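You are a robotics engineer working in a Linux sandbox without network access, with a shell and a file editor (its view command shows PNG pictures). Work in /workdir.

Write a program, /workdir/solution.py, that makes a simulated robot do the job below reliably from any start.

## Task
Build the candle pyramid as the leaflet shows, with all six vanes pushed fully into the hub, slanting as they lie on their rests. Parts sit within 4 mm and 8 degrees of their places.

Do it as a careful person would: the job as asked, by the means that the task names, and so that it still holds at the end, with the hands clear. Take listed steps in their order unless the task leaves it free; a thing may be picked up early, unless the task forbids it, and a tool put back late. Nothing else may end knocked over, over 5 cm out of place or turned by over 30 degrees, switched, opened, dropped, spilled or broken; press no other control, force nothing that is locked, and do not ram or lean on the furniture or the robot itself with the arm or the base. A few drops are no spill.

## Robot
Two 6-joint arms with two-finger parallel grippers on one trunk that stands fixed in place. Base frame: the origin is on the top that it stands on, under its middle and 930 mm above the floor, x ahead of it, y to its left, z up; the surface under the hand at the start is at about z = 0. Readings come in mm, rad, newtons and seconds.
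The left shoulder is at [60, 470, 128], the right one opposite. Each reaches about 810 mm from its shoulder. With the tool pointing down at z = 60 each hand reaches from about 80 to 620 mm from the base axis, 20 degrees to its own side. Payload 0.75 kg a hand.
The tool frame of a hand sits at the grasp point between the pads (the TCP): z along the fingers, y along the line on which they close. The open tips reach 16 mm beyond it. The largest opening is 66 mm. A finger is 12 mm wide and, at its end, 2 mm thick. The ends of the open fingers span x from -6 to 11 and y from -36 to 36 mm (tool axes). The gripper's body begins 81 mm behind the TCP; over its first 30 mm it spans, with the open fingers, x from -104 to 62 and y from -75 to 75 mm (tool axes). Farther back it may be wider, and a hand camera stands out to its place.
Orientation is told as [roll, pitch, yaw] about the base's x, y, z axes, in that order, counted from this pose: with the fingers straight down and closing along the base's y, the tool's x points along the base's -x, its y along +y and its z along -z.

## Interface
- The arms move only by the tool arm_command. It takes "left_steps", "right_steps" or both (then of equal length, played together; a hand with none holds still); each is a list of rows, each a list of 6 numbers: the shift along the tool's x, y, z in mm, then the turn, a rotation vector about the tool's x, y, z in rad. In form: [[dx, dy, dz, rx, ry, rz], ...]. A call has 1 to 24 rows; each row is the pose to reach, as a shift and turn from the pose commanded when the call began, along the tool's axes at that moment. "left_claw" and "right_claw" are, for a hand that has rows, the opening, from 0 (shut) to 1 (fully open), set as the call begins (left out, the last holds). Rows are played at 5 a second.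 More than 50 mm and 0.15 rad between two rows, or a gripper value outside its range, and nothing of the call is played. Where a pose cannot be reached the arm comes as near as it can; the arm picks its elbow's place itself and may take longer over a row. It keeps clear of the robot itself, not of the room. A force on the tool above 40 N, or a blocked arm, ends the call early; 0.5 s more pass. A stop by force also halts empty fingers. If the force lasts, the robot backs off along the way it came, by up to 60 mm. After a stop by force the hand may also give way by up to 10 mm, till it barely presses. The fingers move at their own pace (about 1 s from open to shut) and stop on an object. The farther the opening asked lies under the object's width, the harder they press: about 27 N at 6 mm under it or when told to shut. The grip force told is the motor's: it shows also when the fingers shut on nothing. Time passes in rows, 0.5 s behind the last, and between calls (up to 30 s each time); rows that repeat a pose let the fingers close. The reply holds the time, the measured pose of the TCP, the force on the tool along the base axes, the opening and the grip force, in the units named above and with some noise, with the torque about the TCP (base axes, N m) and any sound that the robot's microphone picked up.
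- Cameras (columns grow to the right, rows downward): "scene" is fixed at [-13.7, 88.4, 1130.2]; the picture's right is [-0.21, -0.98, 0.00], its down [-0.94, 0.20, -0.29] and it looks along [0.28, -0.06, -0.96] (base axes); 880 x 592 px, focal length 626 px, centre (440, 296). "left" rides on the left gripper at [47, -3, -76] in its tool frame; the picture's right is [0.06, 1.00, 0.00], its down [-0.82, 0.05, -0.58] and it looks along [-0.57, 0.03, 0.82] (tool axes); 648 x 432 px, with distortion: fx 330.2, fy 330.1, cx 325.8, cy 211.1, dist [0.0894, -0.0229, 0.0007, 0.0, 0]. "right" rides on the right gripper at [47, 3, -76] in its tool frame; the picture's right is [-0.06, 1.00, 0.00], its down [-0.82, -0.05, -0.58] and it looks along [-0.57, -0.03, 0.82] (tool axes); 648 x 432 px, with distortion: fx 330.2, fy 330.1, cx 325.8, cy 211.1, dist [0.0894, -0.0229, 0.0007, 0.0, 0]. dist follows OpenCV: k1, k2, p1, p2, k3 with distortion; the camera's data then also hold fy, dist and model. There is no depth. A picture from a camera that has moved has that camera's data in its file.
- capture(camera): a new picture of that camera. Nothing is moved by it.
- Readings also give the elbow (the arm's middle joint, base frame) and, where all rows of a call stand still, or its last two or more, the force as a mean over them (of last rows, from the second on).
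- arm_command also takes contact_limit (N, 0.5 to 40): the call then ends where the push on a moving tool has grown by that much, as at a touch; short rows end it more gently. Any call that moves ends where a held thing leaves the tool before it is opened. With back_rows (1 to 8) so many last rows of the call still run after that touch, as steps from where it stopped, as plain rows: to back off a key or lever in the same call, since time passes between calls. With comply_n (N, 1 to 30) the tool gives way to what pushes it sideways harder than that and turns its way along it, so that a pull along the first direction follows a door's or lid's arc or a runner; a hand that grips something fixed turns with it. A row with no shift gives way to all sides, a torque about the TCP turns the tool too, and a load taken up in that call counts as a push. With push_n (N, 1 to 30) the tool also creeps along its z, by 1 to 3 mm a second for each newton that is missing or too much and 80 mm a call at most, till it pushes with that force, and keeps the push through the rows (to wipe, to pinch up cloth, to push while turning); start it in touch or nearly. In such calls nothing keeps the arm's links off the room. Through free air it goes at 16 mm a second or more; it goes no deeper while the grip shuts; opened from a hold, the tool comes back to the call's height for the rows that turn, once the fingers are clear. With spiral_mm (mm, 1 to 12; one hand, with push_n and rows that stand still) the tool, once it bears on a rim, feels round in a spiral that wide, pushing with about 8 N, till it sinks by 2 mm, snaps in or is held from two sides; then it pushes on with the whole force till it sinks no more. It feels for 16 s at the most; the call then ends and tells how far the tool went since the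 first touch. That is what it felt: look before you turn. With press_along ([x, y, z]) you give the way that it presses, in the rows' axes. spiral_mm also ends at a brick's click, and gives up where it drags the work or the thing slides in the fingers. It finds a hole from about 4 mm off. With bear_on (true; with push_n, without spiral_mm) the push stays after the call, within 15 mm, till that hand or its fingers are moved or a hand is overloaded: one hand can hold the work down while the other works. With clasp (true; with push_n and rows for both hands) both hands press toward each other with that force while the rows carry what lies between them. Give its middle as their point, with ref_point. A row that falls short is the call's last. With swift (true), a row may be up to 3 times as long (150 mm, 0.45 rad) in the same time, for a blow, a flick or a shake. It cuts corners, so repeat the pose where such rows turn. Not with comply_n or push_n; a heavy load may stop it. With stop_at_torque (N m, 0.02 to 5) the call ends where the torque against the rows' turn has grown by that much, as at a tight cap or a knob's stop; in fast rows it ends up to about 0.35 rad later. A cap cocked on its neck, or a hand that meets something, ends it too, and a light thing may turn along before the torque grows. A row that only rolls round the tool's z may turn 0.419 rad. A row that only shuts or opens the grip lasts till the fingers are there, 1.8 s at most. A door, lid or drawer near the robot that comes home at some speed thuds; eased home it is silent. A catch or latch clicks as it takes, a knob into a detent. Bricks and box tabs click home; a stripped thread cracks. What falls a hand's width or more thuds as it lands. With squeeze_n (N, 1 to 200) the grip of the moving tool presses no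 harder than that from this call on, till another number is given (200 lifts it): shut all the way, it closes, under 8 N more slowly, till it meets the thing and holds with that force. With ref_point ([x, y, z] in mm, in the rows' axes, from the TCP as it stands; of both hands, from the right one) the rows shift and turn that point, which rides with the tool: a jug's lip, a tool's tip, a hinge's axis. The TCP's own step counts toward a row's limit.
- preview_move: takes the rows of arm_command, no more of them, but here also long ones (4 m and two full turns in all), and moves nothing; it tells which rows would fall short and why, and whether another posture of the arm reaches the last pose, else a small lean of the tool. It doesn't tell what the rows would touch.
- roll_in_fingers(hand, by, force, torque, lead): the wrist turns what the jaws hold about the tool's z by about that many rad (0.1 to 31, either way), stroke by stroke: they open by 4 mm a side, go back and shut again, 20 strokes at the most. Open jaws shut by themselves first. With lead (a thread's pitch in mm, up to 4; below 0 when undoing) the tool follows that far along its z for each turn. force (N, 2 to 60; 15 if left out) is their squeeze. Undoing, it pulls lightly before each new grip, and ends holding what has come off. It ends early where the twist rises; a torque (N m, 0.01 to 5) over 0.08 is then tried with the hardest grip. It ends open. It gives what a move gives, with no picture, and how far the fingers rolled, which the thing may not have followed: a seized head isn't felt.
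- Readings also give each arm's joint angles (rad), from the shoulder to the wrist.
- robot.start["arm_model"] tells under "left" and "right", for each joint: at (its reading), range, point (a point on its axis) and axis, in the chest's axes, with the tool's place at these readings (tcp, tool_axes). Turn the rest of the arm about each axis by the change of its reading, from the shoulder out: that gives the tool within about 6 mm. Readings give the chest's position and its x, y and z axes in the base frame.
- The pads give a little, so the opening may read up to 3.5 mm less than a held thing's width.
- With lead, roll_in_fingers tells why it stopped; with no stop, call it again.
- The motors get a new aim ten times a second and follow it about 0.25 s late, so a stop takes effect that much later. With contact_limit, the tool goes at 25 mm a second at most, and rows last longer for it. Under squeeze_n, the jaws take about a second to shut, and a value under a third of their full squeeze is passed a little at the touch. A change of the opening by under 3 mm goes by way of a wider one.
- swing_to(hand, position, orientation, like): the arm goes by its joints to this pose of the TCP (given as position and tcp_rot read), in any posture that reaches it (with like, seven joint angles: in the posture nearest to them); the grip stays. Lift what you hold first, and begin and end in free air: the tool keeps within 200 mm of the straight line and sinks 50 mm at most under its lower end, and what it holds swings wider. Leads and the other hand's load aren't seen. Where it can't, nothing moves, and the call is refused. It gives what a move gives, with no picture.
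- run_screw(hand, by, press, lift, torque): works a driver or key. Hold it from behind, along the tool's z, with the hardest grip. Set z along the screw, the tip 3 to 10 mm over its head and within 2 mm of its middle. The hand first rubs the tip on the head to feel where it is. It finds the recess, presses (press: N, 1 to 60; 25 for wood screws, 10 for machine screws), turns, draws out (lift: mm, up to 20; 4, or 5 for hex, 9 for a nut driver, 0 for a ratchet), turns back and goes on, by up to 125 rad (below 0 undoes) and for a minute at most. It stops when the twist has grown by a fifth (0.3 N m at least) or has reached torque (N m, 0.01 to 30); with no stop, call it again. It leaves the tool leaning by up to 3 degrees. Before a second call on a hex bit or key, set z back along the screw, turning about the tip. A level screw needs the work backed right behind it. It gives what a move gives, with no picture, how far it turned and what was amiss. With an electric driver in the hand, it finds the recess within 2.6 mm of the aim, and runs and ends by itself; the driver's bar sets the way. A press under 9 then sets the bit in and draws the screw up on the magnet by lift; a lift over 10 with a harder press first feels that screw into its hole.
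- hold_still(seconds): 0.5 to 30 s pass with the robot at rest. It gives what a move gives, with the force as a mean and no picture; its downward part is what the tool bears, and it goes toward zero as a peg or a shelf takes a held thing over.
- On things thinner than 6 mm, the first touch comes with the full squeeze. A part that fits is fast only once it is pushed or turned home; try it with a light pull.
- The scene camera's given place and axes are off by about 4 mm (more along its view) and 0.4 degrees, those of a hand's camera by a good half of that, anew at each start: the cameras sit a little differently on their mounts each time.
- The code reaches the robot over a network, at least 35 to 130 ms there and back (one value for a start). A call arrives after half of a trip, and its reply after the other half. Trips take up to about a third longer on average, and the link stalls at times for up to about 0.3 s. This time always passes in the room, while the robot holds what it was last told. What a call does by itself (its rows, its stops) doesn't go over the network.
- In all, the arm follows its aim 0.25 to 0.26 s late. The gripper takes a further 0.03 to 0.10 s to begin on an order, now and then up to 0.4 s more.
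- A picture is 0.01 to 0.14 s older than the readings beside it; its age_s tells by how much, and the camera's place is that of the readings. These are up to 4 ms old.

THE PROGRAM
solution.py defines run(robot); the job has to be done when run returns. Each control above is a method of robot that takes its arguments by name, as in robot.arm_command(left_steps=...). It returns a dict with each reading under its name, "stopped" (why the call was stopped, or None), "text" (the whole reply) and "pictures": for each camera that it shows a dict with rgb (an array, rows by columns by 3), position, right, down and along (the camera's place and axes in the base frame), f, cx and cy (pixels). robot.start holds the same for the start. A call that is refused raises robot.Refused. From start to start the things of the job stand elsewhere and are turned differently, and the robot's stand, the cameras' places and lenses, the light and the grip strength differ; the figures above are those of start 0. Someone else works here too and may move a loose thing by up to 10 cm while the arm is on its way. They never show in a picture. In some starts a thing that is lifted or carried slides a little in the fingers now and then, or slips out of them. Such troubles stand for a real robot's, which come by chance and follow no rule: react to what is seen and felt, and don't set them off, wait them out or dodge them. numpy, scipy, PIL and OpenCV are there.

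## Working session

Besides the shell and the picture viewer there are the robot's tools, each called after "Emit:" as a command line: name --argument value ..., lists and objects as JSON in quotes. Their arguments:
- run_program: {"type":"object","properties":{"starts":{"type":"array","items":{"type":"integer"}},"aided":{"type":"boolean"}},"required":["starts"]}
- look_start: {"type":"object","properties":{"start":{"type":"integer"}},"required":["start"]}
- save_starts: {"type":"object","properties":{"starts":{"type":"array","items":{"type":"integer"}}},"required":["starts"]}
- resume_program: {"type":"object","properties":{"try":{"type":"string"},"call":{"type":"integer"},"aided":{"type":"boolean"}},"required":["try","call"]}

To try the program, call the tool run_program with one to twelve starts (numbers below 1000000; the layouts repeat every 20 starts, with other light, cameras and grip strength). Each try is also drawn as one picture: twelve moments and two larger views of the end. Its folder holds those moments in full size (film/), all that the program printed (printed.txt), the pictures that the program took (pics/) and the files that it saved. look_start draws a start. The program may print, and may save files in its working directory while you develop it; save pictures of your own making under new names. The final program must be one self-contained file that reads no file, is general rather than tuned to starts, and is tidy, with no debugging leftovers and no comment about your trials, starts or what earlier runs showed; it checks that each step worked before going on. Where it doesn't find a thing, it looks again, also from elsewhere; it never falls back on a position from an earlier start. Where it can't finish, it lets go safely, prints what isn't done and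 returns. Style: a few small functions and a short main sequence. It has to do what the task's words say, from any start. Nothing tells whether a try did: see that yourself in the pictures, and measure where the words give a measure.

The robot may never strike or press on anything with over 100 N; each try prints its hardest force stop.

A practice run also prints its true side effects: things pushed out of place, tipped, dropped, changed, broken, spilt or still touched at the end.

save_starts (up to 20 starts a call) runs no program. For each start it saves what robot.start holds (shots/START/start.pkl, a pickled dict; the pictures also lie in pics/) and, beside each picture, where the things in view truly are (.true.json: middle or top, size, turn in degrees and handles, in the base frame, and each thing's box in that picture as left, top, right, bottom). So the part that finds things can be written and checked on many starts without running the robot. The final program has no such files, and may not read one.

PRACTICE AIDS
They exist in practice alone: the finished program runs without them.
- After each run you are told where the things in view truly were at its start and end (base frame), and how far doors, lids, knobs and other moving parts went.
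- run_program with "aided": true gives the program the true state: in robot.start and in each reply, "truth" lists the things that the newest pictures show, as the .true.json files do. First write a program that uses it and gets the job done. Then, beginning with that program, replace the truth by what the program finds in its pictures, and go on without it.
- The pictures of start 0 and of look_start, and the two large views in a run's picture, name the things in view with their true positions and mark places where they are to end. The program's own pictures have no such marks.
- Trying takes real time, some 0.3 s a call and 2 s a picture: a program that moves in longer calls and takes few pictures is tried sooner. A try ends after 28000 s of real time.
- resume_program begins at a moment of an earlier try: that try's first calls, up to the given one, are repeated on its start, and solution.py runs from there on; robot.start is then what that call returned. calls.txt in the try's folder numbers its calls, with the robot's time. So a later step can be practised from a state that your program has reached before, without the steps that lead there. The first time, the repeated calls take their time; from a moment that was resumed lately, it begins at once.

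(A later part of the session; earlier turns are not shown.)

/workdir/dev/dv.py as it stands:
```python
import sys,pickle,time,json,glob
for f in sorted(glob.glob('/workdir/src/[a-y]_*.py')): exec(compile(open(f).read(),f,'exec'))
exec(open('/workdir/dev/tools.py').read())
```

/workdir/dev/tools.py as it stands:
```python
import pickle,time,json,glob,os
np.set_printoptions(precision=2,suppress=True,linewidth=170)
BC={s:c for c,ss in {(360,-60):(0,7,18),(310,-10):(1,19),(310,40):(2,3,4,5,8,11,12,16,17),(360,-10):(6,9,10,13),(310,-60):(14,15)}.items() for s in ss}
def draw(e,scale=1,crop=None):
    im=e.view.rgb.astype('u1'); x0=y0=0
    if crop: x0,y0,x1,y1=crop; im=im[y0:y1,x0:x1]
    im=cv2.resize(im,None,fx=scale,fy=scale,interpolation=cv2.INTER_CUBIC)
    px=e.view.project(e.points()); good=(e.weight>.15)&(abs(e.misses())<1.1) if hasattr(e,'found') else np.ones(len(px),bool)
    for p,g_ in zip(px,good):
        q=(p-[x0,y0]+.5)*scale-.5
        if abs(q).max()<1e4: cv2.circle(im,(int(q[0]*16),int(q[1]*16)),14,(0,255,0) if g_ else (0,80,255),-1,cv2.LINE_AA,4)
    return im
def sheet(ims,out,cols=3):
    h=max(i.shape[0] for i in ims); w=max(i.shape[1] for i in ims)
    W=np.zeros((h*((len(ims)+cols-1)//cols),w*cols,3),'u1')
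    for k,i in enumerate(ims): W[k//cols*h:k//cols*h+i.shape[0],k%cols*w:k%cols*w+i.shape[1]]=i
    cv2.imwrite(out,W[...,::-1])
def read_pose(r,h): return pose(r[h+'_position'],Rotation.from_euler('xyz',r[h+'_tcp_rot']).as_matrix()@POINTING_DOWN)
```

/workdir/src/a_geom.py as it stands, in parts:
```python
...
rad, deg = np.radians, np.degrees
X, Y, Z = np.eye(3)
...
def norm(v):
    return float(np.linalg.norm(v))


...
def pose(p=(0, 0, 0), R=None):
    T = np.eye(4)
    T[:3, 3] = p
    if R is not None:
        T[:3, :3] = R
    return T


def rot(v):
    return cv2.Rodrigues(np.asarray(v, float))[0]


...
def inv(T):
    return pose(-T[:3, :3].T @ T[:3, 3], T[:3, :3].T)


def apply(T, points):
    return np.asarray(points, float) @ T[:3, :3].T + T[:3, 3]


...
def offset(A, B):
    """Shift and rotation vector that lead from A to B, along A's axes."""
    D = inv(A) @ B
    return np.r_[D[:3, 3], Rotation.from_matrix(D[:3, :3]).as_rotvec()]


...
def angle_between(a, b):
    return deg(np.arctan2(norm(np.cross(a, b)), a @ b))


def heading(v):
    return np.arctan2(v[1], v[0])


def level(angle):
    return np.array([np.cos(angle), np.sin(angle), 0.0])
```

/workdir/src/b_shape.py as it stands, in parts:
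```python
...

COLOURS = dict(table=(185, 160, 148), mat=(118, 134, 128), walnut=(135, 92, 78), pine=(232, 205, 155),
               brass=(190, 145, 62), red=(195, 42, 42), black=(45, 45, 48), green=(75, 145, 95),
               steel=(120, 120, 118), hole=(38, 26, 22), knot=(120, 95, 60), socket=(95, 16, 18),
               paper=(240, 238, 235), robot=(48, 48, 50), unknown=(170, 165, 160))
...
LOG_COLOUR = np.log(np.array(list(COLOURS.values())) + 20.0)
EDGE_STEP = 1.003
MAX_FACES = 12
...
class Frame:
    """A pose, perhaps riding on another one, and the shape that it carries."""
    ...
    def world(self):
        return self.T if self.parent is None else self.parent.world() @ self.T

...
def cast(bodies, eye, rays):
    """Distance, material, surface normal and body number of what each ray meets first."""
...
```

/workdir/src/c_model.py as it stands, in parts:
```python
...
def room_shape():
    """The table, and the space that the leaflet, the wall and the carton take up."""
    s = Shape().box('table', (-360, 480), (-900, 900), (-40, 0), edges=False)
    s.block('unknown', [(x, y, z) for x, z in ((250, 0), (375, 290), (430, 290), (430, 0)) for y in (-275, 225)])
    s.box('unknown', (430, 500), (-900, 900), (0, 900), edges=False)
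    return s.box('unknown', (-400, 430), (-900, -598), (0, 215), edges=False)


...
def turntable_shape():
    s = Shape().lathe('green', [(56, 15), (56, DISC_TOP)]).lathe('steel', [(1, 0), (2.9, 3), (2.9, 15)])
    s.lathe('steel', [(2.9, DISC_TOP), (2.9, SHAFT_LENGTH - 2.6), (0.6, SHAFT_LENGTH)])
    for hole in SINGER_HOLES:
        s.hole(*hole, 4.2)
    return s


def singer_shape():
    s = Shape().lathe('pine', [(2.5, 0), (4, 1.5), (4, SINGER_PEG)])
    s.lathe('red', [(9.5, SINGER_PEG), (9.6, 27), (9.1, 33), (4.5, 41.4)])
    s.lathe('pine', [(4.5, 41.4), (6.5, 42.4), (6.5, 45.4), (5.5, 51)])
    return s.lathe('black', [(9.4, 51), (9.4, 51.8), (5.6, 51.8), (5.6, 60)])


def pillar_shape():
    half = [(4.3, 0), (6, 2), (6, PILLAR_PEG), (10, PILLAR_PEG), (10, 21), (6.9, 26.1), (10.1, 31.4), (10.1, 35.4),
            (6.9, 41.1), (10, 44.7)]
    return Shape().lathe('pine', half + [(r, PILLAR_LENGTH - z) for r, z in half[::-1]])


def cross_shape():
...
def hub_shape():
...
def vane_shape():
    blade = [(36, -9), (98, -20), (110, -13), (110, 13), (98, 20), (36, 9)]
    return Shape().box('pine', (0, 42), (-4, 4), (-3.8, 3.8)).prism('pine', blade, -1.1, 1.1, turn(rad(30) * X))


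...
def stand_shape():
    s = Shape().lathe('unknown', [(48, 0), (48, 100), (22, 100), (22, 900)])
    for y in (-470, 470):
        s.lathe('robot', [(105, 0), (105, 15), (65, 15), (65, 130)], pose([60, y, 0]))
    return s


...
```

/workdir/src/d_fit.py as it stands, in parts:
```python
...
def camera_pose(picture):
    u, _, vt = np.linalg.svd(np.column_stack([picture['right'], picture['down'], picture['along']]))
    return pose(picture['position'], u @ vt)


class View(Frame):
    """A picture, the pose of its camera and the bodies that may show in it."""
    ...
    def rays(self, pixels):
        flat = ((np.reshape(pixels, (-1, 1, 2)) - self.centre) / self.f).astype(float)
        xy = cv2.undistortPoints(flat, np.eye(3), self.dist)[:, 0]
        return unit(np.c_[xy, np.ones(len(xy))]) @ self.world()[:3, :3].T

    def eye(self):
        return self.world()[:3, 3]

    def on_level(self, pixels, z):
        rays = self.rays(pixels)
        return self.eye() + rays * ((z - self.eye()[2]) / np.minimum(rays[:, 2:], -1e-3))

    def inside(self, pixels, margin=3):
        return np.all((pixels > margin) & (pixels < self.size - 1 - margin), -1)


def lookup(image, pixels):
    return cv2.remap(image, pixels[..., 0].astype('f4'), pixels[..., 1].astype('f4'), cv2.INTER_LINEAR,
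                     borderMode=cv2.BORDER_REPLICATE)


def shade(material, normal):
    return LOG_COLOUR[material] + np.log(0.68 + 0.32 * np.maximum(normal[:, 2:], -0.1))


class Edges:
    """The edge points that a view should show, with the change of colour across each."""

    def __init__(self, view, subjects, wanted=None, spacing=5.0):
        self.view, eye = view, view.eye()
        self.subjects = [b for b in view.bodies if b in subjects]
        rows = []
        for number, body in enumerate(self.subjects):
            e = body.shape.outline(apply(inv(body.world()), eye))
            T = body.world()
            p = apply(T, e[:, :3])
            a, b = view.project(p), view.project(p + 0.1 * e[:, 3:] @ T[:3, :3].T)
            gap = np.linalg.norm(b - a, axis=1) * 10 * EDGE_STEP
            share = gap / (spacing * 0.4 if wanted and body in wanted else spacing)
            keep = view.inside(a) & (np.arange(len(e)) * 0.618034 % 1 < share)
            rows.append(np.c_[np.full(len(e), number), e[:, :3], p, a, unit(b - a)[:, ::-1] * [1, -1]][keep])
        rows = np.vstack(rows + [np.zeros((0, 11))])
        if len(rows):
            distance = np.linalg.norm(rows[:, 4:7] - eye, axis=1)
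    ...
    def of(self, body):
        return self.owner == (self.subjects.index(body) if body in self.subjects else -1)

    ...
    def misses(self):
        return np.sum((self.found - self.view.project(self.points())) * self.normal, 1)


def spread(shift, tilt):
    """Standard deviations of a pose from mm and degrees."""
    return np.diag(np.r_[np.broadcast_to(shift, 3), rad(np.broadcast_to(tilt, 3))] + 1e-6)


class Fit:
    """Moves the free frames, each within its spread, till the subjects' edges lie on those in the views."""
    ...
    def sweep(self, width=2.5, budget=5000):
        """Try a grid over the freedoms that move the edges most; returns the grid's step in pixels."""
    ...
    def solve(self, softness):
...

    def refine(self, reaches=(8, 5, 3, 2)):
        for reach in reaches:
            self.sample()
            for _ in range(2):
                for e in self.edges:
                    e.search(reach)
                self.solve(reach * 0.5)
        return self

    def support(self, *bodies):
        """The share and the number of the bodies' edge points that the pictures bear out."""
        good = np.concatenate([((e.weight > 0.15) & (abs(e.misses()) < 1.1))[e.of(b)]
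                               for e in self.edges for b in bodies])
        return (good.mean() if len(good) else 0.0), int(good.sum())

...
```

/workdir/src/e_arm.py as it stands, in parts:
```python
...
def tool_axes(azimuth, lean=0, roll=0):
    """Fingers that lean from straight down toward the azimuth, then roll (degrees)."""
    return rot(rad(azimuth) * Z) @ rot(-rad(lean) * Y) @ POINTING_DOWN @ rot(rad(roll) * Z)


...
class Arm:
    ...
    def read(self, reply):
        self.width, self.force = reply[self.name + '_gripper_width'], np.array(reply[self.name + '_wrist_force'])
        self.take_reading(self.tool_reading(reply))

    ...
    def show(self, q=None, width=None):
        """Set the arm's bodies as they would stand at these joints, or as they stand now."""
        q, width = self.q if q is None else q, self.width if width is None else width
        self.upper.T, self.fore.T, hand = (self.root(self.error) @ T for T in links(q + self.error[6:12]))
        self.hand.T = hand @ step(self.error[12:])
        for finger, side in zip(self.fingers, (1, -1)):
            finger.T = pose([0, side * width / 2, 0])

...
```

```bash
cd /workdir && rm -f .gitignore && export OMP_NUM_THREADS=1 && python3 - <<'EOF'
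s=open('src/d_fit.py').read()
s=s.replace("""    def refine(self, reaches=(8, 5, 3, 2)):
        for reach""","""    def refine(self, reaches=(8, 5, 3, 2)):
        self.x = np.linalg.solve(self.root, np.concatenate([offset(T, f.T) for T, f in zip(self.prior, self.frames)]))
        for reach""")
s=s.replace("""        good = np.concatenate([((e.weight > 0.15) & (abs(e.misses()) < 1.1))[e.of(b)]
                               for e in self.edges for b in bodies])
        return (good.mean() if len(good) else 0.0), int(good.sum())""","""        good = np.concatenate([((e.weight > 0.15) & (abs(e.misses()) < 1.1))[e.of(b)]
                               for e in self.edges for b in bodies])
        return good.sum() / max(len(good), 1), int(good.sum())""")
open('src/d_fit.py','w').write(s)
EOF
cat > dev/t12.py <<'EOF'
exec(open('/workdir/dev/dv.py').read())
room=Frame(pose(),room_shape()); marks=[Frame(pose(),f()) for f in (mat_shape,racks_shape,base_shape)]
PS,VS=pillar_shape(),vane_shape()
parts=[Frame(T,PS) for T in PILLAR_RACK]+[Frame(T,VS) for T in VANE_RESTS]+[Frame(CROSS_REST,cross_shape())]
class Rb: pass
out={}
for s in range(20):
    st=pickle.load(open(f'shots/{s}/start.pkl','rb')); pic=st['pictures']['scene']; rb=Rb(); rb.start=st
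    t=time.time()
    stand=Frame(pose([-330,0,0]),stand_shape()); arms=[Arm(rb,n,stand) for n in ('left','right')]
    v=View(pic,camera_pose(pic),stand,[room,*marks,*parts])
    F=Fit([v],marks+parts,{stand:spread([60,60,.1],[.01,.01,1.5])}); p=F.sweep(); p2=F.sweep(.25)
    for a in arms: a.show(); v.bodies+=a.bodies
    v.bodies.append(stand)
    F=Fit([v],marks+parts,{stand:spread([10,10,.1],[.01,.01,.7]),v:spread([3,3,6],.4)}); F.refine()
    print(s,'%.1f %.1f'%(p,p2),stand.T[:2,3]+BC[s],'%.2f'%deg(heading(stand.T[:3,0])),'%.2f %d'%F.support(*F.subjects),'%.2f %d'%F.support(marks[0]),offset(F.prior[1],v.T)[:3],'%.1fs'%(time.time()-t))
    out[s]=(stand.T,v.T)
pickle.dump(out,open('/tmp/scene.pkl','wb'))
EOF
python3 dev/t12.py
```

```text
0 4.7 2.0 [ 5.09 -2.61] -0.11 0.87 796 0.77 182 [-0.79  0.07  1.82] 0.3s
1 5.2 2.0 [-1.02 -2.01] -0.04 0.78 557 0.57 113 [ 0.03 -0.92  2.16] 0.3s
2 3.9 2.0 [ 3.77 -0.72] 0.12 0.81 461 0.62 76 [ 0.32 -0.62 -3.9 ] 0.3s
3 5.7 2.0 [13.24 -0.87] -0.12 0.76 603 0.60 122 [ 0.7  -1.29  3.33] 0.4s
4 4.3 2.0 [6.19 1.21] 0.12 0.78 545 0.56 134 [0.13 0.52 8.87] 0.3s
5 4.3 2.0 [-1.69 -1.01] -0.10 0.72 486 0.50 118 [-0.04 -0.4   2.66] 0.3s
6 5.7 2.0 [-3.54  1.41] -0.04 0.87 925 0.83 252 [ 0.01 -2.33 -7.1 ] 0.4s
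7 4.3 2.0 [ 2.79 -2.43] -0.22 0.75 562 0.57 136 [-0.44 -0.05 11.1 ] 0.3s
8 5.2 2.0 [4.98 2.07] 0.34 0.84 828 0.74 131 [0.44 0.16 5.5 ] 0.3s
9 4.7 2.0 [-1.26 -2.36] 0.09 0.77 533 0.66 150 [-0.4  -0.15 -4.5 ] 0.3s
10 4.3 2.0 [ 3.92 -7.08] 0.20 0.65 324 0.46 106 [ 0.61  0.18 -0.52] 0.3s
11 4.3 2.0 [5.17 4.74] -0.20 0.79 514 0.63 78 [ 0.2  -0.37  1.95] 0.3s
12 4.7 2.0 [-5.76 -0.64] 0.09 0.81 670 0.79 163 [0.01 2.15 5.16] 0.4s
13 5.2 2.0 [ 3.5 -5. ] -0.12 0.75 388 0.61 95 [ 0.04 -0.75 -2.55] 0.3s
14 5.7 2.0 [ 1.86 -2.45] 0.16 0.82 746 0.73 152 [-0.4  -1.38 -2.59] 0.4s
15 4.3 2.0 [12.58 -1.03] -0.15 0.68 658 0.60 126 [-0.46 -0.76 -3.79] 0.3s
16 5.7 2.0 [-2.98 -3.98] -0.14 0.83 1010 0.75 266 [-0.09  0.68  4.4 ] 0.4s
17 4.3 2.0 [1.22 0.14] 0.22 0.78 451 0.69 92 [ 0.66  0.03 -0.36] 0.3s
18 3.9 2.0 [ 0.22 -0.49] 0.03 0.79 523 0.60 123 [-0.7  -0.29  2.72] 0.3s
19 5.2 2.0 [ 2.81 -5.93] 0.22 0.80 738 0.63 134 [-0.22 -0.13  2.61] 0.3s
```

```bash
cd /workdir && export OMP_NUM_THREADS=1 && cat > dev/t13.py <<'EOF'
exec(open('/workdir/dev/dv.py').read())
room=Frame(pose(),room_shape()); marks=[Frame(pose(),f()) for f in (mat_shape,racks_shape,base_shape)]
PS,VS=pillar_shape(),vane_shape()
parts=[Frame(T,PS) for T in PILLAR_RACK]+[Frame(T,VS) for T in VANE_RESTS]+[Frame(CROSS_REST,cross_shape())]
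class Rb: pass
out=pickle.load(open('/tmp/scene.pkl','rb'))
RGB=np.array(list(COLOURS.values()),float); names=list(COLOURS)
ims=[]
for s in range(20):
    st=pickle.load(open(f'shots/{s}/start.pkl','rb')); pic=st['pictures']['scene']; rb=Rb(); rb.start=st
    stand=Frame(out[s][0],stand_shape()); arms=[Arm(rb,n,stand) for n in ('left','right')]
    v=View(pic,out[s][1],stand,[room,*marks,*parts,stand,*arms[0].bodies,*arms[1].bodies])
    px=np.stack(np.meshgrid(np.arange(2,880,5),np.arange(2,592,5)),-1).reshape(-1,2)
    _,m,n,_=cast(v.bodies,v.eye(),v.rays(px)); c=v.rgb[px[:,1],px[:,0]]
    med=lambda k: np.median(c[(m==MATERIAL[k])&(n[:,2]>.8)],0)
    g=med('mat')/RGB[MATERIAL['mat']]
    tr=json.load(open(f'shots/{s}/pics/000_scene.true.json'))['things']
    def reg(name,f):
        o=[]
        for t in tr:
            if t['name'] in name:
                l,u,r,b=t['box']; p=(v.rgb[max(u,0):b,max(l,0):r].reshape(-1,3)/g); o.append(p[f(p)])
        o=np.vstack(o+[np.zeros((0,3))]); return np.median(o,0).round() if len(o) else None
    print(s,g,*[(med(k)/g).round() for k in ('table','walnut','pine')],reg(['green turntable'],lambda p:p[:,1]>1.25*p[:,0]),reg(['vane hub','carol singer'],lambda p:p[:,0]>2*p[:,1]))
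EOF
python3 dev/t13.py 2>&1 | grep -v Warn
```

```text
0 [0.97 0.96 0.97] [161. 152. 138.] [110.  87.  73.] [227. 215. 171.] [124. 171. 146.] [140.  40.  33.]
Traceback (most recent call last):
  File "/workdir/dev/t13.py", line 24, in <module>
    print(s,g,*[(med(k)/g).round() for k in ('table','walnut','pine')],reg(['green turntable'],lambda p:p[:,1]>1.25*p[:,0]),reg(['vane hub','carol singer'],lambda p:p[:,0]>2*p[:,1]))
                                                                                                                            ~~~^^^^^^^^^^^^^^^^^^^^^^^^^^^^^^^^^^^^^^^^^^^^^^^^^^^^^^
  File "/workdir/dev/t13.py", line 22, in reg
    l,u,r,b=t['box']; p=(v.rgb[max(u,0):b,max(l,0):r].reshape(-1,3)/g); o.append(p[f(p)])
            ~^^^^^^^
KeyError: 'box'
```

```bash
cd /workdir && export OMP_NUM_THREADS=1 && sed -i "s/if t\['name'\] in name:/if t['name'] in name and 'box' in t:/" dev/t13.py && python3 dev/t13.py 2>&1 | grep -v Warn
```

```text
0 [0.97 0.96 0.97] [161. 152. 138.] [110.  87.  73.] [227. 215. 171.] [124. 171. 146.] [140.  40.  33.]
1 [1.12 1.04 1.02] [167. 156. 144.] [105.  83.  71.] [226. 220. 183.] [128. 178. 151.] [132.  38.  33.]
2 [0.96 0.89 0.88] [176. 167. 154.] [117.  93.  80.] [236. 229. 185.] [ 94. 159. 119.] [176.  51.  45.]
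3 [1.08 1.02 1.02] [168. 156. 144.] [114.  91.  77.] [236. 231. 187.] [ 90. 153. 113.] [141.  43.  38.]
4 [1.05 1.03 1.02] [181. 168. 156.] [114.  90.  77.] [227. 214. 174.] [127. 181. 151.] [156.  49.  42.]
5 [0.94 0.89 0.91] [182. 171. 157.] [117.  93.  81.] [218. 207. 171.] [123. 180. 150.] [147.  47.  41.]
6 [0.94 0.89 0.87] [165. 155. 143.] [111.  88.  74.] [237. 224. 183.] [ 87. 152. 113.] [157.  44.  37.]
7 [1.25 0.91 0.76] [175. 164. 153.] [119.  94.  80.] [203. 217. 183.] [ 92. 148. 115.] [136.  37.  30.]
8 [1.06 0.99 0.97] [183. 171. 159.] [118.  93.  78.] [237. 227. 185.] [ 95. 158. 119.] [152.  48.  42.]
9 [0.92 0.84 0.8 ] [170. 160. 147.] [106.  85.  71.] [224. 211. 164.] [ 95. 153. 117.] [182.  59.  51.]
10 [1.05 0.99 0.98] [167. 155. 142.] [108.  87.  73.] [213. 198. 156.] [135. 176. 155.] [146.  42.  37.]
11 [1.03 0.96 0.91] [173. 160. 149.] [114.  90.  75.] [238. 227. 185.] [127. 181. 150.] [177.  48.  39.]
12 [1.06 0.94 0.91] [169. 160. 150.] [109.  87.  73.] [212. 203. 168.] [ 69. 136.  96.] [143.  43.  36.]
13 [0.92 0.84 0.8 ] [174. 162. 150.] [111.  87.  73.] [244. 235. 195.] [ 97. 164. 123.] [150.  46.  40.]
14 [1.34 1.22 1.18] [162. 153. 142.] [113.  90.  75.] [190. 209. 178.] [123. 177. 146.] [148.  46.  41.]
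15 [1.14 1.01 0.95] [170. 158. 147.] [106.  83.  72.] [222. 224. 185.] [ 84. 147. 108.] [160.  46.  40.]
16 [0.98 0.93 0.91] [177. 165. 154.] [114.  88.  74.] [226. 212. 172.] [ 69. 138.  95.] [151.  42.  34.]
17 [0.87 0.84 0.82] [182. 167. 156.] [120.  94.  80.] [251. 238. 200.] [ 74. 134.  98.] [191.  58.  51.]
18 [1.06 0.99 0.98] [173. 161. 148.] [107.  84.  72.] [224. 213. 174.] [149. 197. 171.] [156.  44.  38.]
19 [0.93 0.89 0.88] [173. 160. 146.] [116.  91.  77.] [234. 221. 178.] [135. 186. 157.] [151.  45.  40.]
```

```bash
cd /workdir && python3 - <<'EOF'
s=open('src/b_shape.py').read()
a=s.index("COLOURS = dict"); b=s.index("EDGE_STEP =")
s=s[:a]+"""COLOURS = dict(table=(182, 160, 143), mat=(125, 133, 124), walnut=(122, 89, 73), pine=(240, 212, 162),
               brass=(190, 145, 62), red=(188, 46, 41), black=(45, 45, 48), green=(88, 148, 104),
               paper=(240, 238, 235), steel=(120, 120, 118), hole=(38, 26, 22), knot=(120, 95, 60),
               socket=(95, 16, 18), robot=(48, 48, 50), unknown=(170, 165, 160))
MATERIAL = {name: i for i, name in enumerate(COLOURS)}
RGB = np.array(list(COLOURS.values()), float)
"""+s[b:]
open('src/b_shape.py','w').write(s)
s=open('src/d_fit.py').read()
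s=s.replace("return LOG_COLOUR[material] +","return np.log(RGB[material] + 20) +")
s=s.replace('''def spread(shift, tilt):
    """Standard deviations of a pose from mm and degrees."""
    return np.diag(np.r_[np.broadcast_to(shift, 3), rad(np.broadcast_to(tilt, 3))] + 1e-6)
''','''def spread(shift, tilt, pivot=(0, 0, 0)):
    """The root of a pose's covariance, from mm and from degrees about a pivot."""
    root = np.diag(np.r_[np.broadcast_to(shift, 3), rad(np.broadcast_to(tilt, 3))] + 1e-6)
    root[:3, 3:] = np.cross(pivot, root[3:, 3:]).T
    return root
''')
s=s.replace('''    def inside(self, pixels, margin=3):
        return np.all((pixels > margin) & (pixels < self.size - 1 - margin), -1)
''','''    def inside(self, pixels, margin=3):
        return np.all((pixels > margin) & (pixels < self.size - 1 - margin), -1)

    def expect(self, pixels, bodies=None):
        return cast(self.bodies if bodies is None else bodies, self.eye(), self.rays(pixels))

    @functools.cached_property
    def materials(self):
        """The likeliest material of each pixel, with the light's colour taken from the mat and the table."""
        grid = np.mgrid[8:self.size[0]:16, 8:self.size[1]:16].reshape(2, -1).T
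        material = self.expect(grid)[1]
        ground = np.isin(material, [MATERIAL['mat'], MATERIAL['table']])
        light = np.median(np.vstack([self.rgb[grid[:, 1], grid[:, 0]][ground] / RGB[material[ground]], [1, 1, 1]]), 0)
        entries = [(MATERIAL[name], RGB[MATERIAL[name]] * dim + glare) for name, dims, glares in PALETTE
                   for dim in np.geomspace(*dims, 7) for glare in glares]
        palette = tint(np.minimum(np.array([rgb for _, rgb in entries]) * light, 255))
        seen = tint(cv2.GaussianBlur(self.rgb, (0, 0), 0.7))
        nearest = (seen @ (2 * palette.T) - np.sum(palette ** 2, 1)).argmax(2)
        return np.array([m for m, _ in entries])[nearest]


PALETTE = [('table', (0.4, 1.3), [0]), ('mat', (0.4, 1.35), [0]), ('walnut', (0.45, 1.25), [0]),
           ('pine', (0.45, 1.2), [0]), ('brass', (0.4, 1.1), [0]), ('red', (0.35, 1.25), [0, 25]),
           ('black', (0.3, 1.3), [0]), ('green', (0.45, 1.2), [0, 40]), ('paper', (0.7, 1.1), [0])]


def tint(rgb):
    """Colours in a space where brightness counts for less than hue."""
    log = np.log(rgb + 20).astype('f4')
    return log - 0.65 * log.mean(-1, keepdims=True)
''')
open('src/d_fit.py','w').write(s)
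EOF
cat > src/f_parts.py <<'EOF'


# ---------------------------------------------------------------- the parts: how they may lie and be gripped

class Kind:
    """A sort of part. `middle` is that of its main colour; tilts and twists (degrees) are the ways it may lie."""

    def __init__(self, name, shape, colour, middle, tilts, twists, width, grasps):
        self.name, self.shape, self.colour, self.width = name, shape, MATERIAL[colour], width
        self.middle = np.array(middle, float)
        self.radius = np.linalg.norm(shape.skin - self.middle, axis=1).max()
        self.round = name in ('singer', 'pillar')
        self.lies = [rot(rad(yaw) * Z) @ rot(rad(tilt) * Y) @ rot(rad(twist) * Z)
                     for tilt in tilts for twist in twists for yaw in (range(0, 360, 20) if tilt else [0])]
        self.grasps, self.grasp_costs = (np.array(column) for column in zip(*grasps))


def grasp(point, azimuth, lean, roll, depth):
    """The tool's pose on a part when `point` lies between the pads, `depth` behind the fingertips."""
    return pose(point, tool_axes(azimuth, lean, roll)) @ pose([-2.7, 0, depth - 16])


def upright_grasps(heights, depth, leans=(15, 25, 35, 45, 55, 65)):
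    return [(grasp([0, 0, height], azimuth, lean, roll, depth), cost + ((lean - 30) / 30) ** 2 + roll / 120)
            for height, cost in heights for lean in leans for roll in (0, 180) for azimuth in range(0, 360, 15)]


TURNTABLE = Kind('turntable', turntable_shape(), 'green', [0, 0, 22], (0, 13, 26, 112), [0], 5.8,
                 upright_grasps([(115, 0), (140, 0.5)], 10))
SINGER = Kind('singer', singer_shape(), 'red', [0, 0, 24], (0, 70, 90), [0], 19, upright_grasps([(25, 0)], 6))
PILLAR = Kind('pillar', pillar_shape(), 'pine', [0, 0, 66], (0, 75, 90), [0], 20,
              upright_grasps([(78, 0), (116, 0.7)], 9))
CROSS = Kind('cross', cross_shape(), 'walnut', [0, 0, 6], (0, 12), range(0, 90, 15), 26,
             [(grasp(-out * level(rad(azimuth)) + 8 * Z, azimuth, lean, 0, 4), ((lean - 35) / 30) ** 2 + out / 100)
              for azimuth in range(0, 360, 90) for lean in range(15, 60, 5) for out in (32, 45)])
HUB = Kind('hub', hub_shape(), 'red', [0, 0, 14], (0, 24, 90, 140), (0, 20, 40), 15.4,
           upright_grasps([(31, 0)], 4.5, (0, 15, 25, 35, 45)))
VANE = Kind('vane', vane_shape(), 'pine', [64, 0, 0], (0, 30, 150), (90, -90), 8,
            [(grasp([25, 0, 0], 180, lean, 0, 5), ((lean - 25) / 15) ** 2) for lean in range(10, 45, 5)])


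class Part(Frame):
    def __init__(self, kind, T=None):
        super().__init__(pose() if T is None else T, kind.shape)
        self.kind, self.found, self.sure, self.fitted = kind, T is not None, T is not None, False

    def middle(self):
        return apply(self.world(), self.kind.middle)

    def spread(self, shift, tilt, pivot=None):
        return spread(shift, np.multiply(tilt, [1, 1, not self.kind.round]),
                      self.kind.middle if pivot is None else pivot)

    def ride(self, parent):
        T = self.world()
        self.parent, self.T = parent, T if parent is None else inv(parent.world()) @ T


def patches(view, kind, others):
    """The middles of the patches of a kind's colour that the other bodies do not account for."""
    mask = cv2.morphologyEx((view.materials[::2, ::2] == kind.colour).astype('u1'), cv2.MORPH_OPEN, np.ones((2, 2)))
    cells = np.argwhere(mask)
    if not len(cells):
        return []
    depth, material = view.expect(cells[:, ::-1] * 2, others)[:2]
    mask[tuple(cells[np.isin(material, [kind.colour, MATERIAL['robot'], MATERIAL['unknown']])].T)] = 0
    area = np.zeros(mask.shape)
    area[tuple(cells.T)] = (2 * depth / view.f[0]) ** 2
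    count, labels, _, middles = cv2.connectedComponentsWithStats(cv2.morphologyEx(mask, cv2.MORPH_OPEN, np.ones((2, 2))))
    areas = np.bincount(labels.ravel(), area.ravel(), count)
    return [2 * middles[k] for k in np.argsort(-areas) if k and areas[k] > 2.5 * kind.radius][:6]


def guesses(view, kind, pixel, others):
    """Ways in which a part may lie at this pixel, as (area explained, share of it borne out, pose)."""
    depth = view.expect([pixel], others)[0][0]
    ground = max((view.eye() + view.rays(pixel)[0] * depth)[2], 0)
    cell = kind.radius / 16 * view.f[0] / (depth - 15)
    grid = pixel + cell * np.moveaxis(np.mgrid[-26:27, -26:27], 0, -1)[..., ::-1]
    behind, expected = (a.reshape(53, 53) for a in view.expect(grid, others)[:2])
    spots = np.clip(np.rint(grid), 0, view.size - 1).astype(int)
    seen = view.materials[spots[..., 1], spots[..., 0]]
    open_ = view.inside(grid, 0) & (behind > depth - kind.radius - 30)
    colours = [kind.colour] + ([MATERIAL['black'], MATERIAL['pine']] if kind is SINGER else [])
    evidence = np.dstack([open_ * np.where(seen == c, expected != c, -0.7) for c in colours]).astype('f4')
    rays, trial, found = view.rays(grid[8:-8, 8:-8]), Frame(pose(), kind.shape), []
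    for R in kind.lies:
        height = ground - ((kind.shape.skin - kind.middle) @ R[2]).min()
        trial.T = pose(view.on_level(pixel, height)[0] - R @ kind.middle, R)
        material = cast([trial], view.eye(), rays)[1].reshape(37, 37)
        template = np.dstack([material == c for c in colours]).astype('f4')
        score = cv2.matchTemplate(evidence, template, cv2.TM_CCORR)
        row, column = np.unravel_index(score.argmax(), score.shape)
        middle = view.on_level(grid[18 + row, 18 + column], height)[0]
        found.append((score.max(), score.max() / max(template.sum(), 1), pose(middle - R @ kind.middle, R)))
    return found


def recognise(view, part):
    """Poses in which the view may show the part, the likeliest first."""
    others = [b for b in view.bodies if b is not part]
    found = [g for pixel in patches(view, part.kind, others) for g in guesses(view, part.kind, pixel, others)]
    return sorted((g for g in found if g[1] > 0.4), key=lambda g: -g[0] * g[1])
EOF
cat > dev/t14.py <<'EOF'
exec(open('/workdir/dev/dv.py').read())
room=Frame(pose(),room_shape()); marks=[Frame(pose(),f()) for f in (mat_shape,racks_shape,base_shape)]
PS,VS=pillar_shape(),vane_shape()
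parts=[Frame(T,PS) for T in PILLAR_RACK]+[Frame(T,VS) for T in VANE_RESTS]+[Frame(CROSS_REST,cross_shape())]
class Rb: pass
out=pickle.load(open('/tmp/scene.pkl','rb'))
ims=[]
NAME={'turntable':'green turntable','hub':'vane hub','singer':'carol singer'}
for s in range(20):
    st=pickle.load(open(f'shots/{s}/start.pkl','rb')); pic=st['pictures']['scene']; rb=Rb(); rb.start=st
    stand=Frame(out[s][0],stand_shape()); arms=[Arm(rb,n,stand) for n in ('left','right')]
    v=View(pic,out[s][1],stand,[room,*marks,*parts,stand,*arms[0].bodies,*arms[1].bodies])
    tr=json.load(open(f'shots/{s}/pics/000_scene.true.json'))['things']; t0=time.time(); line=''
    for k in (TURNTABLE,HUB,SINGER,SINGER,SINGER):
        p=Part(k); g=recognise(v,p)
        if g:
            p.T=g[0][2]; v.bodies.append(p); c=apply(p.T,sum(k.shape.bounds)/2)+np.r_[BC[s],0]
            t=min([t for t in tr if t['name']==NAME[k.name]]+[dict(centre=[999,0,0],tilt=-1)],key=lambda t:norm(t['centre']-c))
            line+=' | %s %.2f e%.0f t%.0f/%d'%(k.name[0],g[0][1],norm(t['centre']-c),angle_between(p.T[:3,2],Z),t['tilt'])
        else: line+=' | %s --'%k.name[0]
    print(s,line,'n=',sum(t['name']=='carol singer' for t in tr),'%.1fs'%(time.time()-t0))
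    if s in (0,7,12,14): ims.append(RGB[v.materials].astype('u1'))
sheet(ims,'/tmp/a.png',2)
EOF
export OMP_NUM_THREADS=1; python3 dev/t14.py
```

```text
0  | t 0.85 e67 t112/13 | h 0.95 e13 t24/0 | s 0.57 e0 t0/0 | s 0.54 e1 t0/0 | s -- n= 3 1.4s
1  | t 0.77 e101 t112/26 | h 0.82 e10 t24/0 | s -- | s -- | s -- n= 3 0.6s
2  | t -- | h 0.92 e8 t24/0 | s -- | s -- | s -- n= 3 0.6s
3  | t 0.73 e92 t112/0 | h -- | s 0.41 e13 t70/90 | s 0.40 e1 t0/0 | s -- n= 3 0.9s
4  | t 0.96 e53 t26/26 | h -- | s 0.41 e1 t0/0 | s -- | s -- n= 3 1.0s
5  | t 0.95 e38 t26/13 | h -- | s 0.61 e1 t0/0 | s -- | s -- n= 3 0.8s
6  | t 0.93 e63 t112/13 | h 0.93 e1 t0/0 | s 0.54 e1 t0/0 | s 0.53 e2 t0/0 | s -- n= 3 0.9s
7  | t 0.72 e100 t112/0 | h 0.96 e3 t140/0 | s -- | s -- | s -- n= 3 1.5s
8  | t 0.46 e95 t112/13 | h 0.43 e9 t24/21 | s 0.69 e1 t90/90 | s 0.57 e1 t90/90 | s -- n= 3 1.2s
9  | t 0.74 e93 t112/0 | h 0.97 e7 t24/18 | s 0.42 e10 t0/0 | s -- | s -- n= 3 1.2s
10  | t 0.56 e41 t112/25 | h 0.49 e9 t24/0 | s 0.65 e7 t70/90 | s 0.57 e3 t90/90 | s -- n= 3 0.9s
11  | t 0.95 e29 t0/26 | h 0.97 e10 t24/0 | s 0.51 e1 t0/0 | s -- | s -- n= 2 1.0s
12  | t 0.95 e5 t13/13 | h 0.75 e2 t0/0 | s 0.56 e40 t0/0 | s 0.45 e23 t0/0 | s 0.41 e3 t0/0 n= 3 1.5s
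13  | t 0.99 e8 t13/13 | h -- | s -- | s -- | s -- n= 3 1.1s
14  | t -- | h 0.80 e11 t24/0 | s 0.54 e2 t90/90 | s 0.50 e0 t90/90 | s -- n= 3 1.4s
15  | t 0.79 e58 t112/0 | h 0.96 e9 t24/0 | s 0.46 e1 t90/90 | s -- | s -- n= 3 1.1s
16  | t 0.94 e3 t0/0 | h 0.83 e2 t0/0 | s 0.63 e2 t0/0 | s 0.56 e0 t0/0 | s 0.55 e1 t0/0 n= 3 1.3s
17  | t 1.00 e19 t13/0 | h 0.92 e2 t0/0 | s -- | s -- | s -- n= 3 0.9s
18  | t -- | h 0.97 e11 t24/0 | s -- | s -- | s -- n= 3 0.7s
19  | t 0.89 e95 t112/26 | h 0.98 e11 t24/0 | s 0.52 e2 t90/90 | s 0.48 e2 t0/0 | s -- n= 3 1.5s
```

View /tmp/a.png

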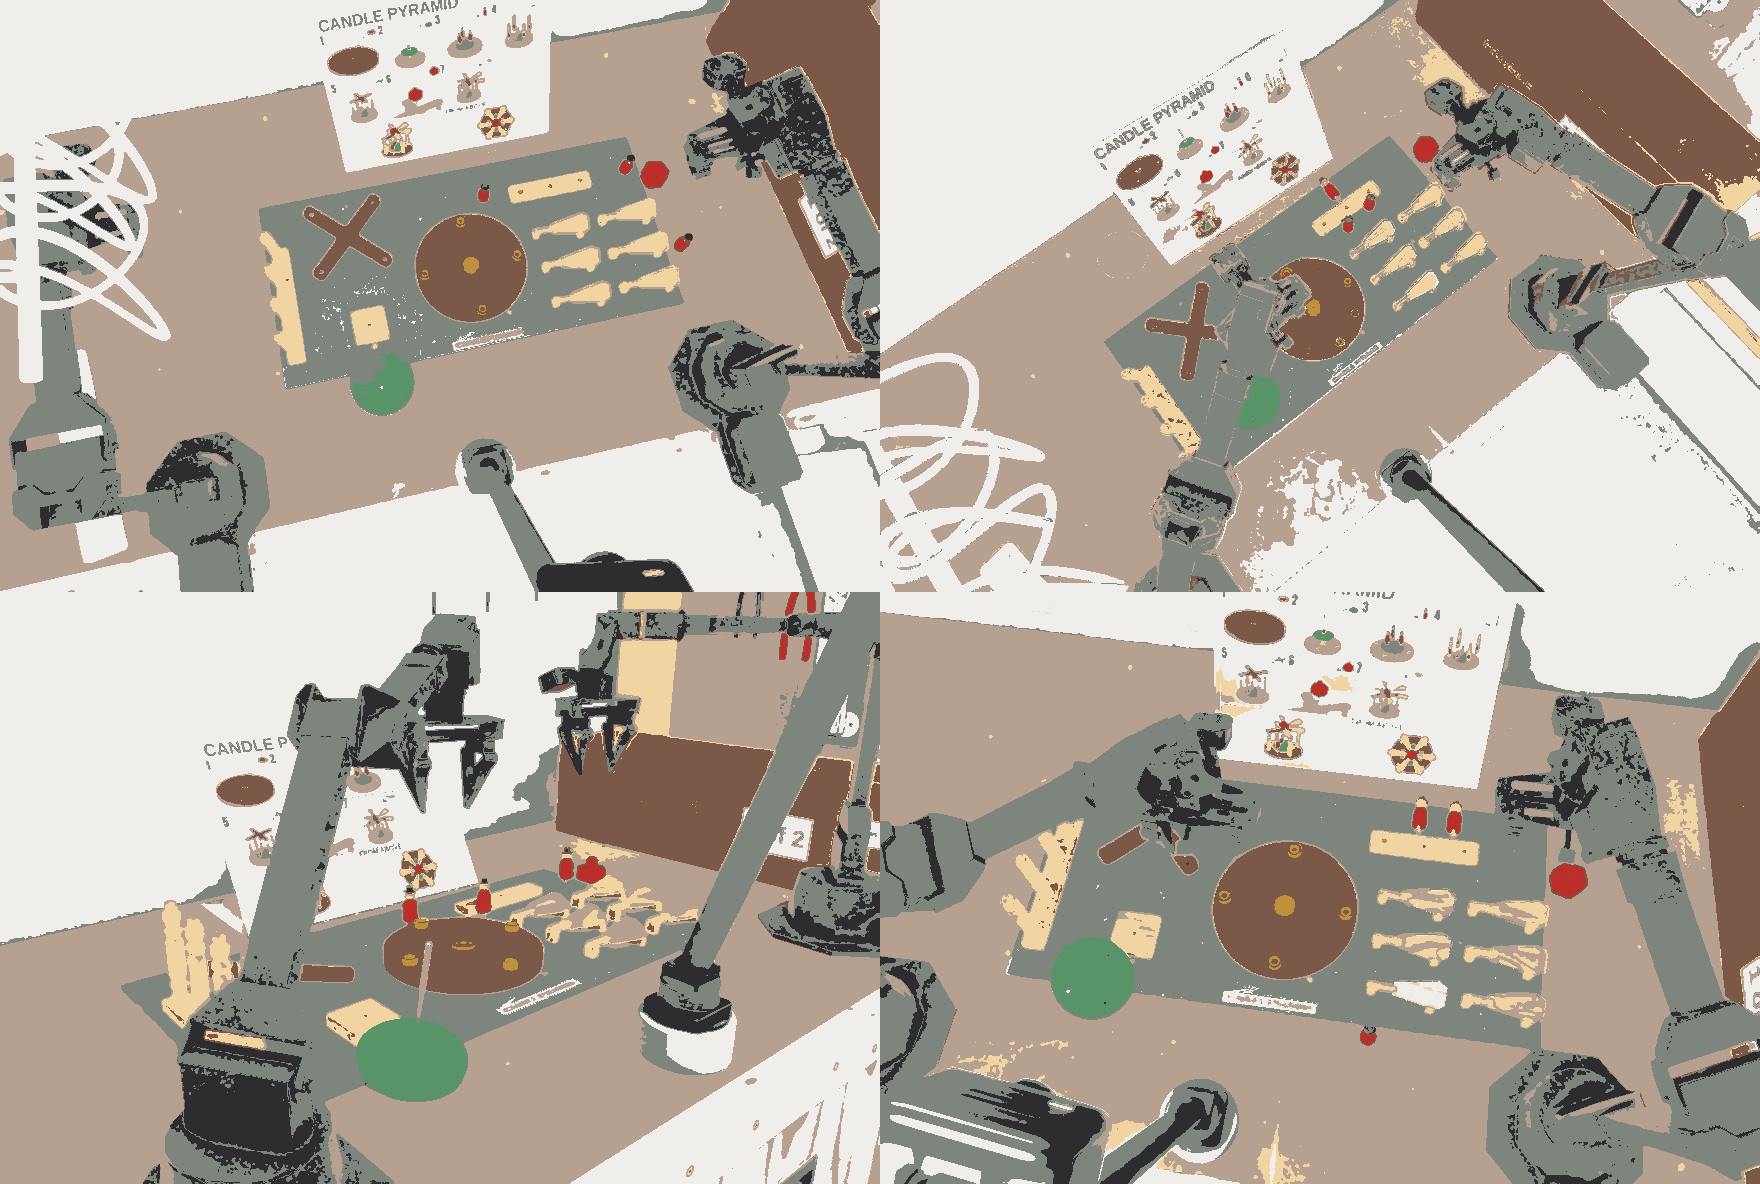

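```bash
cd /workdir && python3 - <<'EOF'
s=open('src/d_fit.py').read()
s=s.replace("('mat', (0.4, 1.35), [0])","('mat', (0.52, 1.35), [0])").replace("('black', (0.3, 1.3), [0]), ('green', (0.45, 1.2), [0, 40])","('black', (0.3, 1.4), [0]), ('green', (0.5, 1.1), [0, 35, 70])")
open('src/d_fit.py','w').write(s)
s=open('src/f_parts.py').read()
s=s.replace("""    def __init__(self, name, shape, colour, middle, tilts, twists, width, grasps):
        self.name, self.shape, self.colour, self.width = name, shape, MATERIAL[colour], width
        self.middle = np.array(middle, float)
        self.radius = np.linalg.norm(shape.skin - self.middle, axis=1).max()
""","""    def __init__(self, name, shape, colour, middle, radius, tilts, twists, width, grasps):
        self.name, self.shape, self.colour, self.width = name, shape, MATERIAL[colour], width
        self.middle, self.radius = np.array(middle, float), radius
""")
s=s.replace("`middle` is that of its main colour; tilts and twists (degrees) are the ways it may lie.","`middle` and `radius` bound its colours; tilts and twists (degrees) are the ways it may lie.")
s=s.replace("[0, 0, 22], (0, 13","[0, 0, 20], 57, (0, 13").replace("[0, 0, 24], (0, 70","[0, 0, 24], 36, (0, 70").replace("[0, 0, 66], (0, 75","[0, 0, 66], 66, (0, 75").replace("[0, 0, 6], (0, 12)","[0, 0, 6], 100, (0, 12)").replace("[0, 0, 14], (0, 24","[0, 0, 14], 29, (0, 24").replace("[64, 0, 0], (0, 30","[64, 0, 0], 64, (0, 30")
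s=s.replace("""    evidence = np.dstack([open_ * np.where(seen == c, expected != c, -0.7) for c in colours]).astype('f4')
""","""    evidence = np.dstack([open_ * np.where(seen == c, expected != c, -0.7 if c == kind.colour else -0.1)
                          for c in colours]).astype('f4')
""")
s=s.replace("""        found.append((score.max(), score.max() / max(template.sum(), 1), pose(middle - R @ kind.middle, R)))""","""        share = min(score.max() / max(template[..., 0].sum(), 1), 1)
        found.append((score.max() * (1 + 0.03 * R[2, 2]), share, pose(middle - R @ kind.middle, R)))""")
s=s.replace("key=lambda g: -g[0] * g[1])","key=lambda g: -g[0])")
open('src/f_parts.py','w').write(s)
EOF
export OMP_NUM_THREADS=1; sed -i 's/c=apply(p.T,sum(k.shape.bounds)\/2)+np.r_\[BC\[s\],0\]/c=apply(p.T,sum(k.shape.bounds)\/2)+np.r_[BC[s],0]/' dev/t14.py; python3 dev/t14.py
```

```text
0  | t 0.92 e2 t13/13 | h 0.95 e13 t24/0 | s 1.00 e1 t0/0 | s 1.00 e0 t0/0 | s 1.00 e2 t0/0 n= 3 1.6s
1  | t 0.93 e11 t26/26 | h 0.77 e1 t0/0 | s 0.80 e1 t0/0 | s -- | s -- n= 3 0.6s
2  | t -- | h 0.92 e8 t24/0 | s 0.84 e3 t0/0 | s -- | s -- n= 3 0.5s
3  | t 0.46 e13 t13/0 | h -- | s 0.77 e2 t90/90 | s 1.00 e1 t0/0 | s -- n= 3 1.1s
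4  | t 0.94 e10 t26/26 | h -- | s 0.97 e1 t0/0 | s 1.00 e1 t0/0 | s 1.00 e2 t0/0 n= 3 1.2s
5  | t 0.94 e13 t0/13 | h -- | s 1.00 e2 t0/0 | s 1.00 e1 t0/0 | s -- n= 3 1.0s
6  | t 0.95 e4 t13/13 | h 0.93 e1 t0/0 | s 1.00 e1 t0/0 | s 0.95 e2 t0/0 | s -- n= 3 0.9s
7  | t 0.47 e20 t26/0 | h 0.93 e2 t0/0 | s 0.63 e1 t90/90 | s 1.00 e1 t0/0 | s 0.85 e0 t0/0 n= 3 1.5s
8  | t 0.45 e93 t112/13 | h 0.41 e9 t24/21 | s 1.00 e2 t90/90 | s 1.00 e1 t90/90 | s 0.98 e1 t0/0 n= 3 1.3s
9  | t 0.59 e55 t112/0 | h 0.94 e6 t24/18 | s 1.00 e10 t0/0 | s 1.00 e14 t0/0 | s -- n= 3 1.2s
10  | t 0.89 e10 t26/25 | h 0.49 e9 t24/0 | s 1.00 e7 t70/90 | s 1.00 e3 t90/90 | s -- n= 3 0.9s
11  | t 0.92 e23 t13/26 | h 0.92 e3 t0/0 | s 1.00 e1 t0/0 | s 0.70 e10 t0/0 | s -- n= 2 1.0s
12  | t 0.95 e3 t13/13 | h 0.75 e2 t0/0 | s 0.97 e40 t0/0 | s 0.93 e23 t0/0 | s 0.84 e3 t0/0 n= 3 1.6s
13  | t 0.94 e10 t13/13 | h -- | s 0.93 e0 t0/0 | s 1.00 e3 t0/0 | s -- n= 3 0.7s
14  | t -- | h 0.80 e11 t24/0 | s 1.00 e2 t90/90 | s 1.00 e2 t90/90 | s 1.00 e2 t0/0 n= 3 1.3s
15  | t 0.61 e12 t13/0 | h 0.89 e2 t0/0 | s 1.00 e3 t90/90 | s 1.00 e3 t0/0 | s -- n= 3 0.8s
16  | t 0.96 e2 t0/0 | h 0.83 e2 t0/0 | s 1.00 e1 t0/0 | s 1.00 e1 t0/0 | s 1.00 e0 t0/0 n= 3 1.4s
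17  | t 0.91 e42 t26/0 | h 0.92 e2 t0/0 | s 1.00 e1 t0/0 | s -- | s -- n= 3 0.5s
18  | t 0.50 e103 t112/25 | h 0.90 e2 t0/0 | s 0.86 e2 t0/0 | s -- | s -- n= 3 0.6s
19  | t 0.94 e9 t26/26 | h 0.98 e11 t24/0 | s 1.00 e1 t90/90 | s 1.00 e0 t0/0 | s 1.00 e2 t0/0 n= 3 1.4s
```

```bash
cd /workdir && python3 - <<'EOF'
s=open('src/f_parts.py').read()
s=s.replace("""    depth = view.expect([pixel], others)[0][0]
    ground = max((view.eye() + view.rays(pixel)[0] * depth)[2], 0)
    cell = kind.radius / 16 * view.f[0] / (depth - 15)
""","""    spot = view.on_level(pixel, 30)[0]
    ground = max(60 - cast(others, spot + 30 * Z, -Z[None])[0][0], 0)
    depth = norm(spot - view.eye())
    cell = kind.radius / 16 * view.f[0] / depth
""")
s=s.replace("behind > depth - kind.radius - 30","behind > depth - kind.radius")
open('src/f_parts.py','w').write(s)
EOF
export OMP_NUM_THREADS=1; cat >> dev/t14.py <<'EOF'
EOF
sed -e 's/for s in range(20)/for s in (14,9,18,2)/' -e "s/    if s in (0,7,12,14).*/    p=Part(TURNTABLE); o=[b for b in v.bodies if not isinstance(b,Part)]; print(patches(v,TURNTABLE,o)); px=np.mgrid[0:592:4,0:880:4].reshape(2,-1).T[:,::-1]; m=v.expect(px,o)[1].reshape(148,220); ims+=[RGB[v.materials].astype('u1')[::2,::2],cv2.resize(RGB[m].astype('u1'),None,fx=2,fy=2)]/" -e 's/,2)$/,4)/' dev/t14.py > /tmp/t.py; python3 /tmp/t.py
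```

```text
14  | t -- | h 0.76 e12 t24/0 | s 1.00 e2 t90/90 | s 0.98 e0 t90/90 | s 1.00 e2 t0/0 n= 3 1.4s
[array([245.44, 370.36])]
9  | t 0.60 e55 t112/0 | h 0.93 e7 t24/18 | s 1.00 e10 t0/0 | s 1.00 e14 t0/0 | s -- n= 3 1.0s
[array([394.11, 431.11])]
18  | t 0.50 e103 t112/25 | h 0.91 e2 t0/0 | s 0.86 e3 t0/0 | s -- | s -- n= 3 0.8s
[array([385.84, 426.04])]
2  | t -- | h 0.91 e3 t0/0 | s 0.84 e3 t0/0 | s -- | s -- n= 3 0.5s
[]
```

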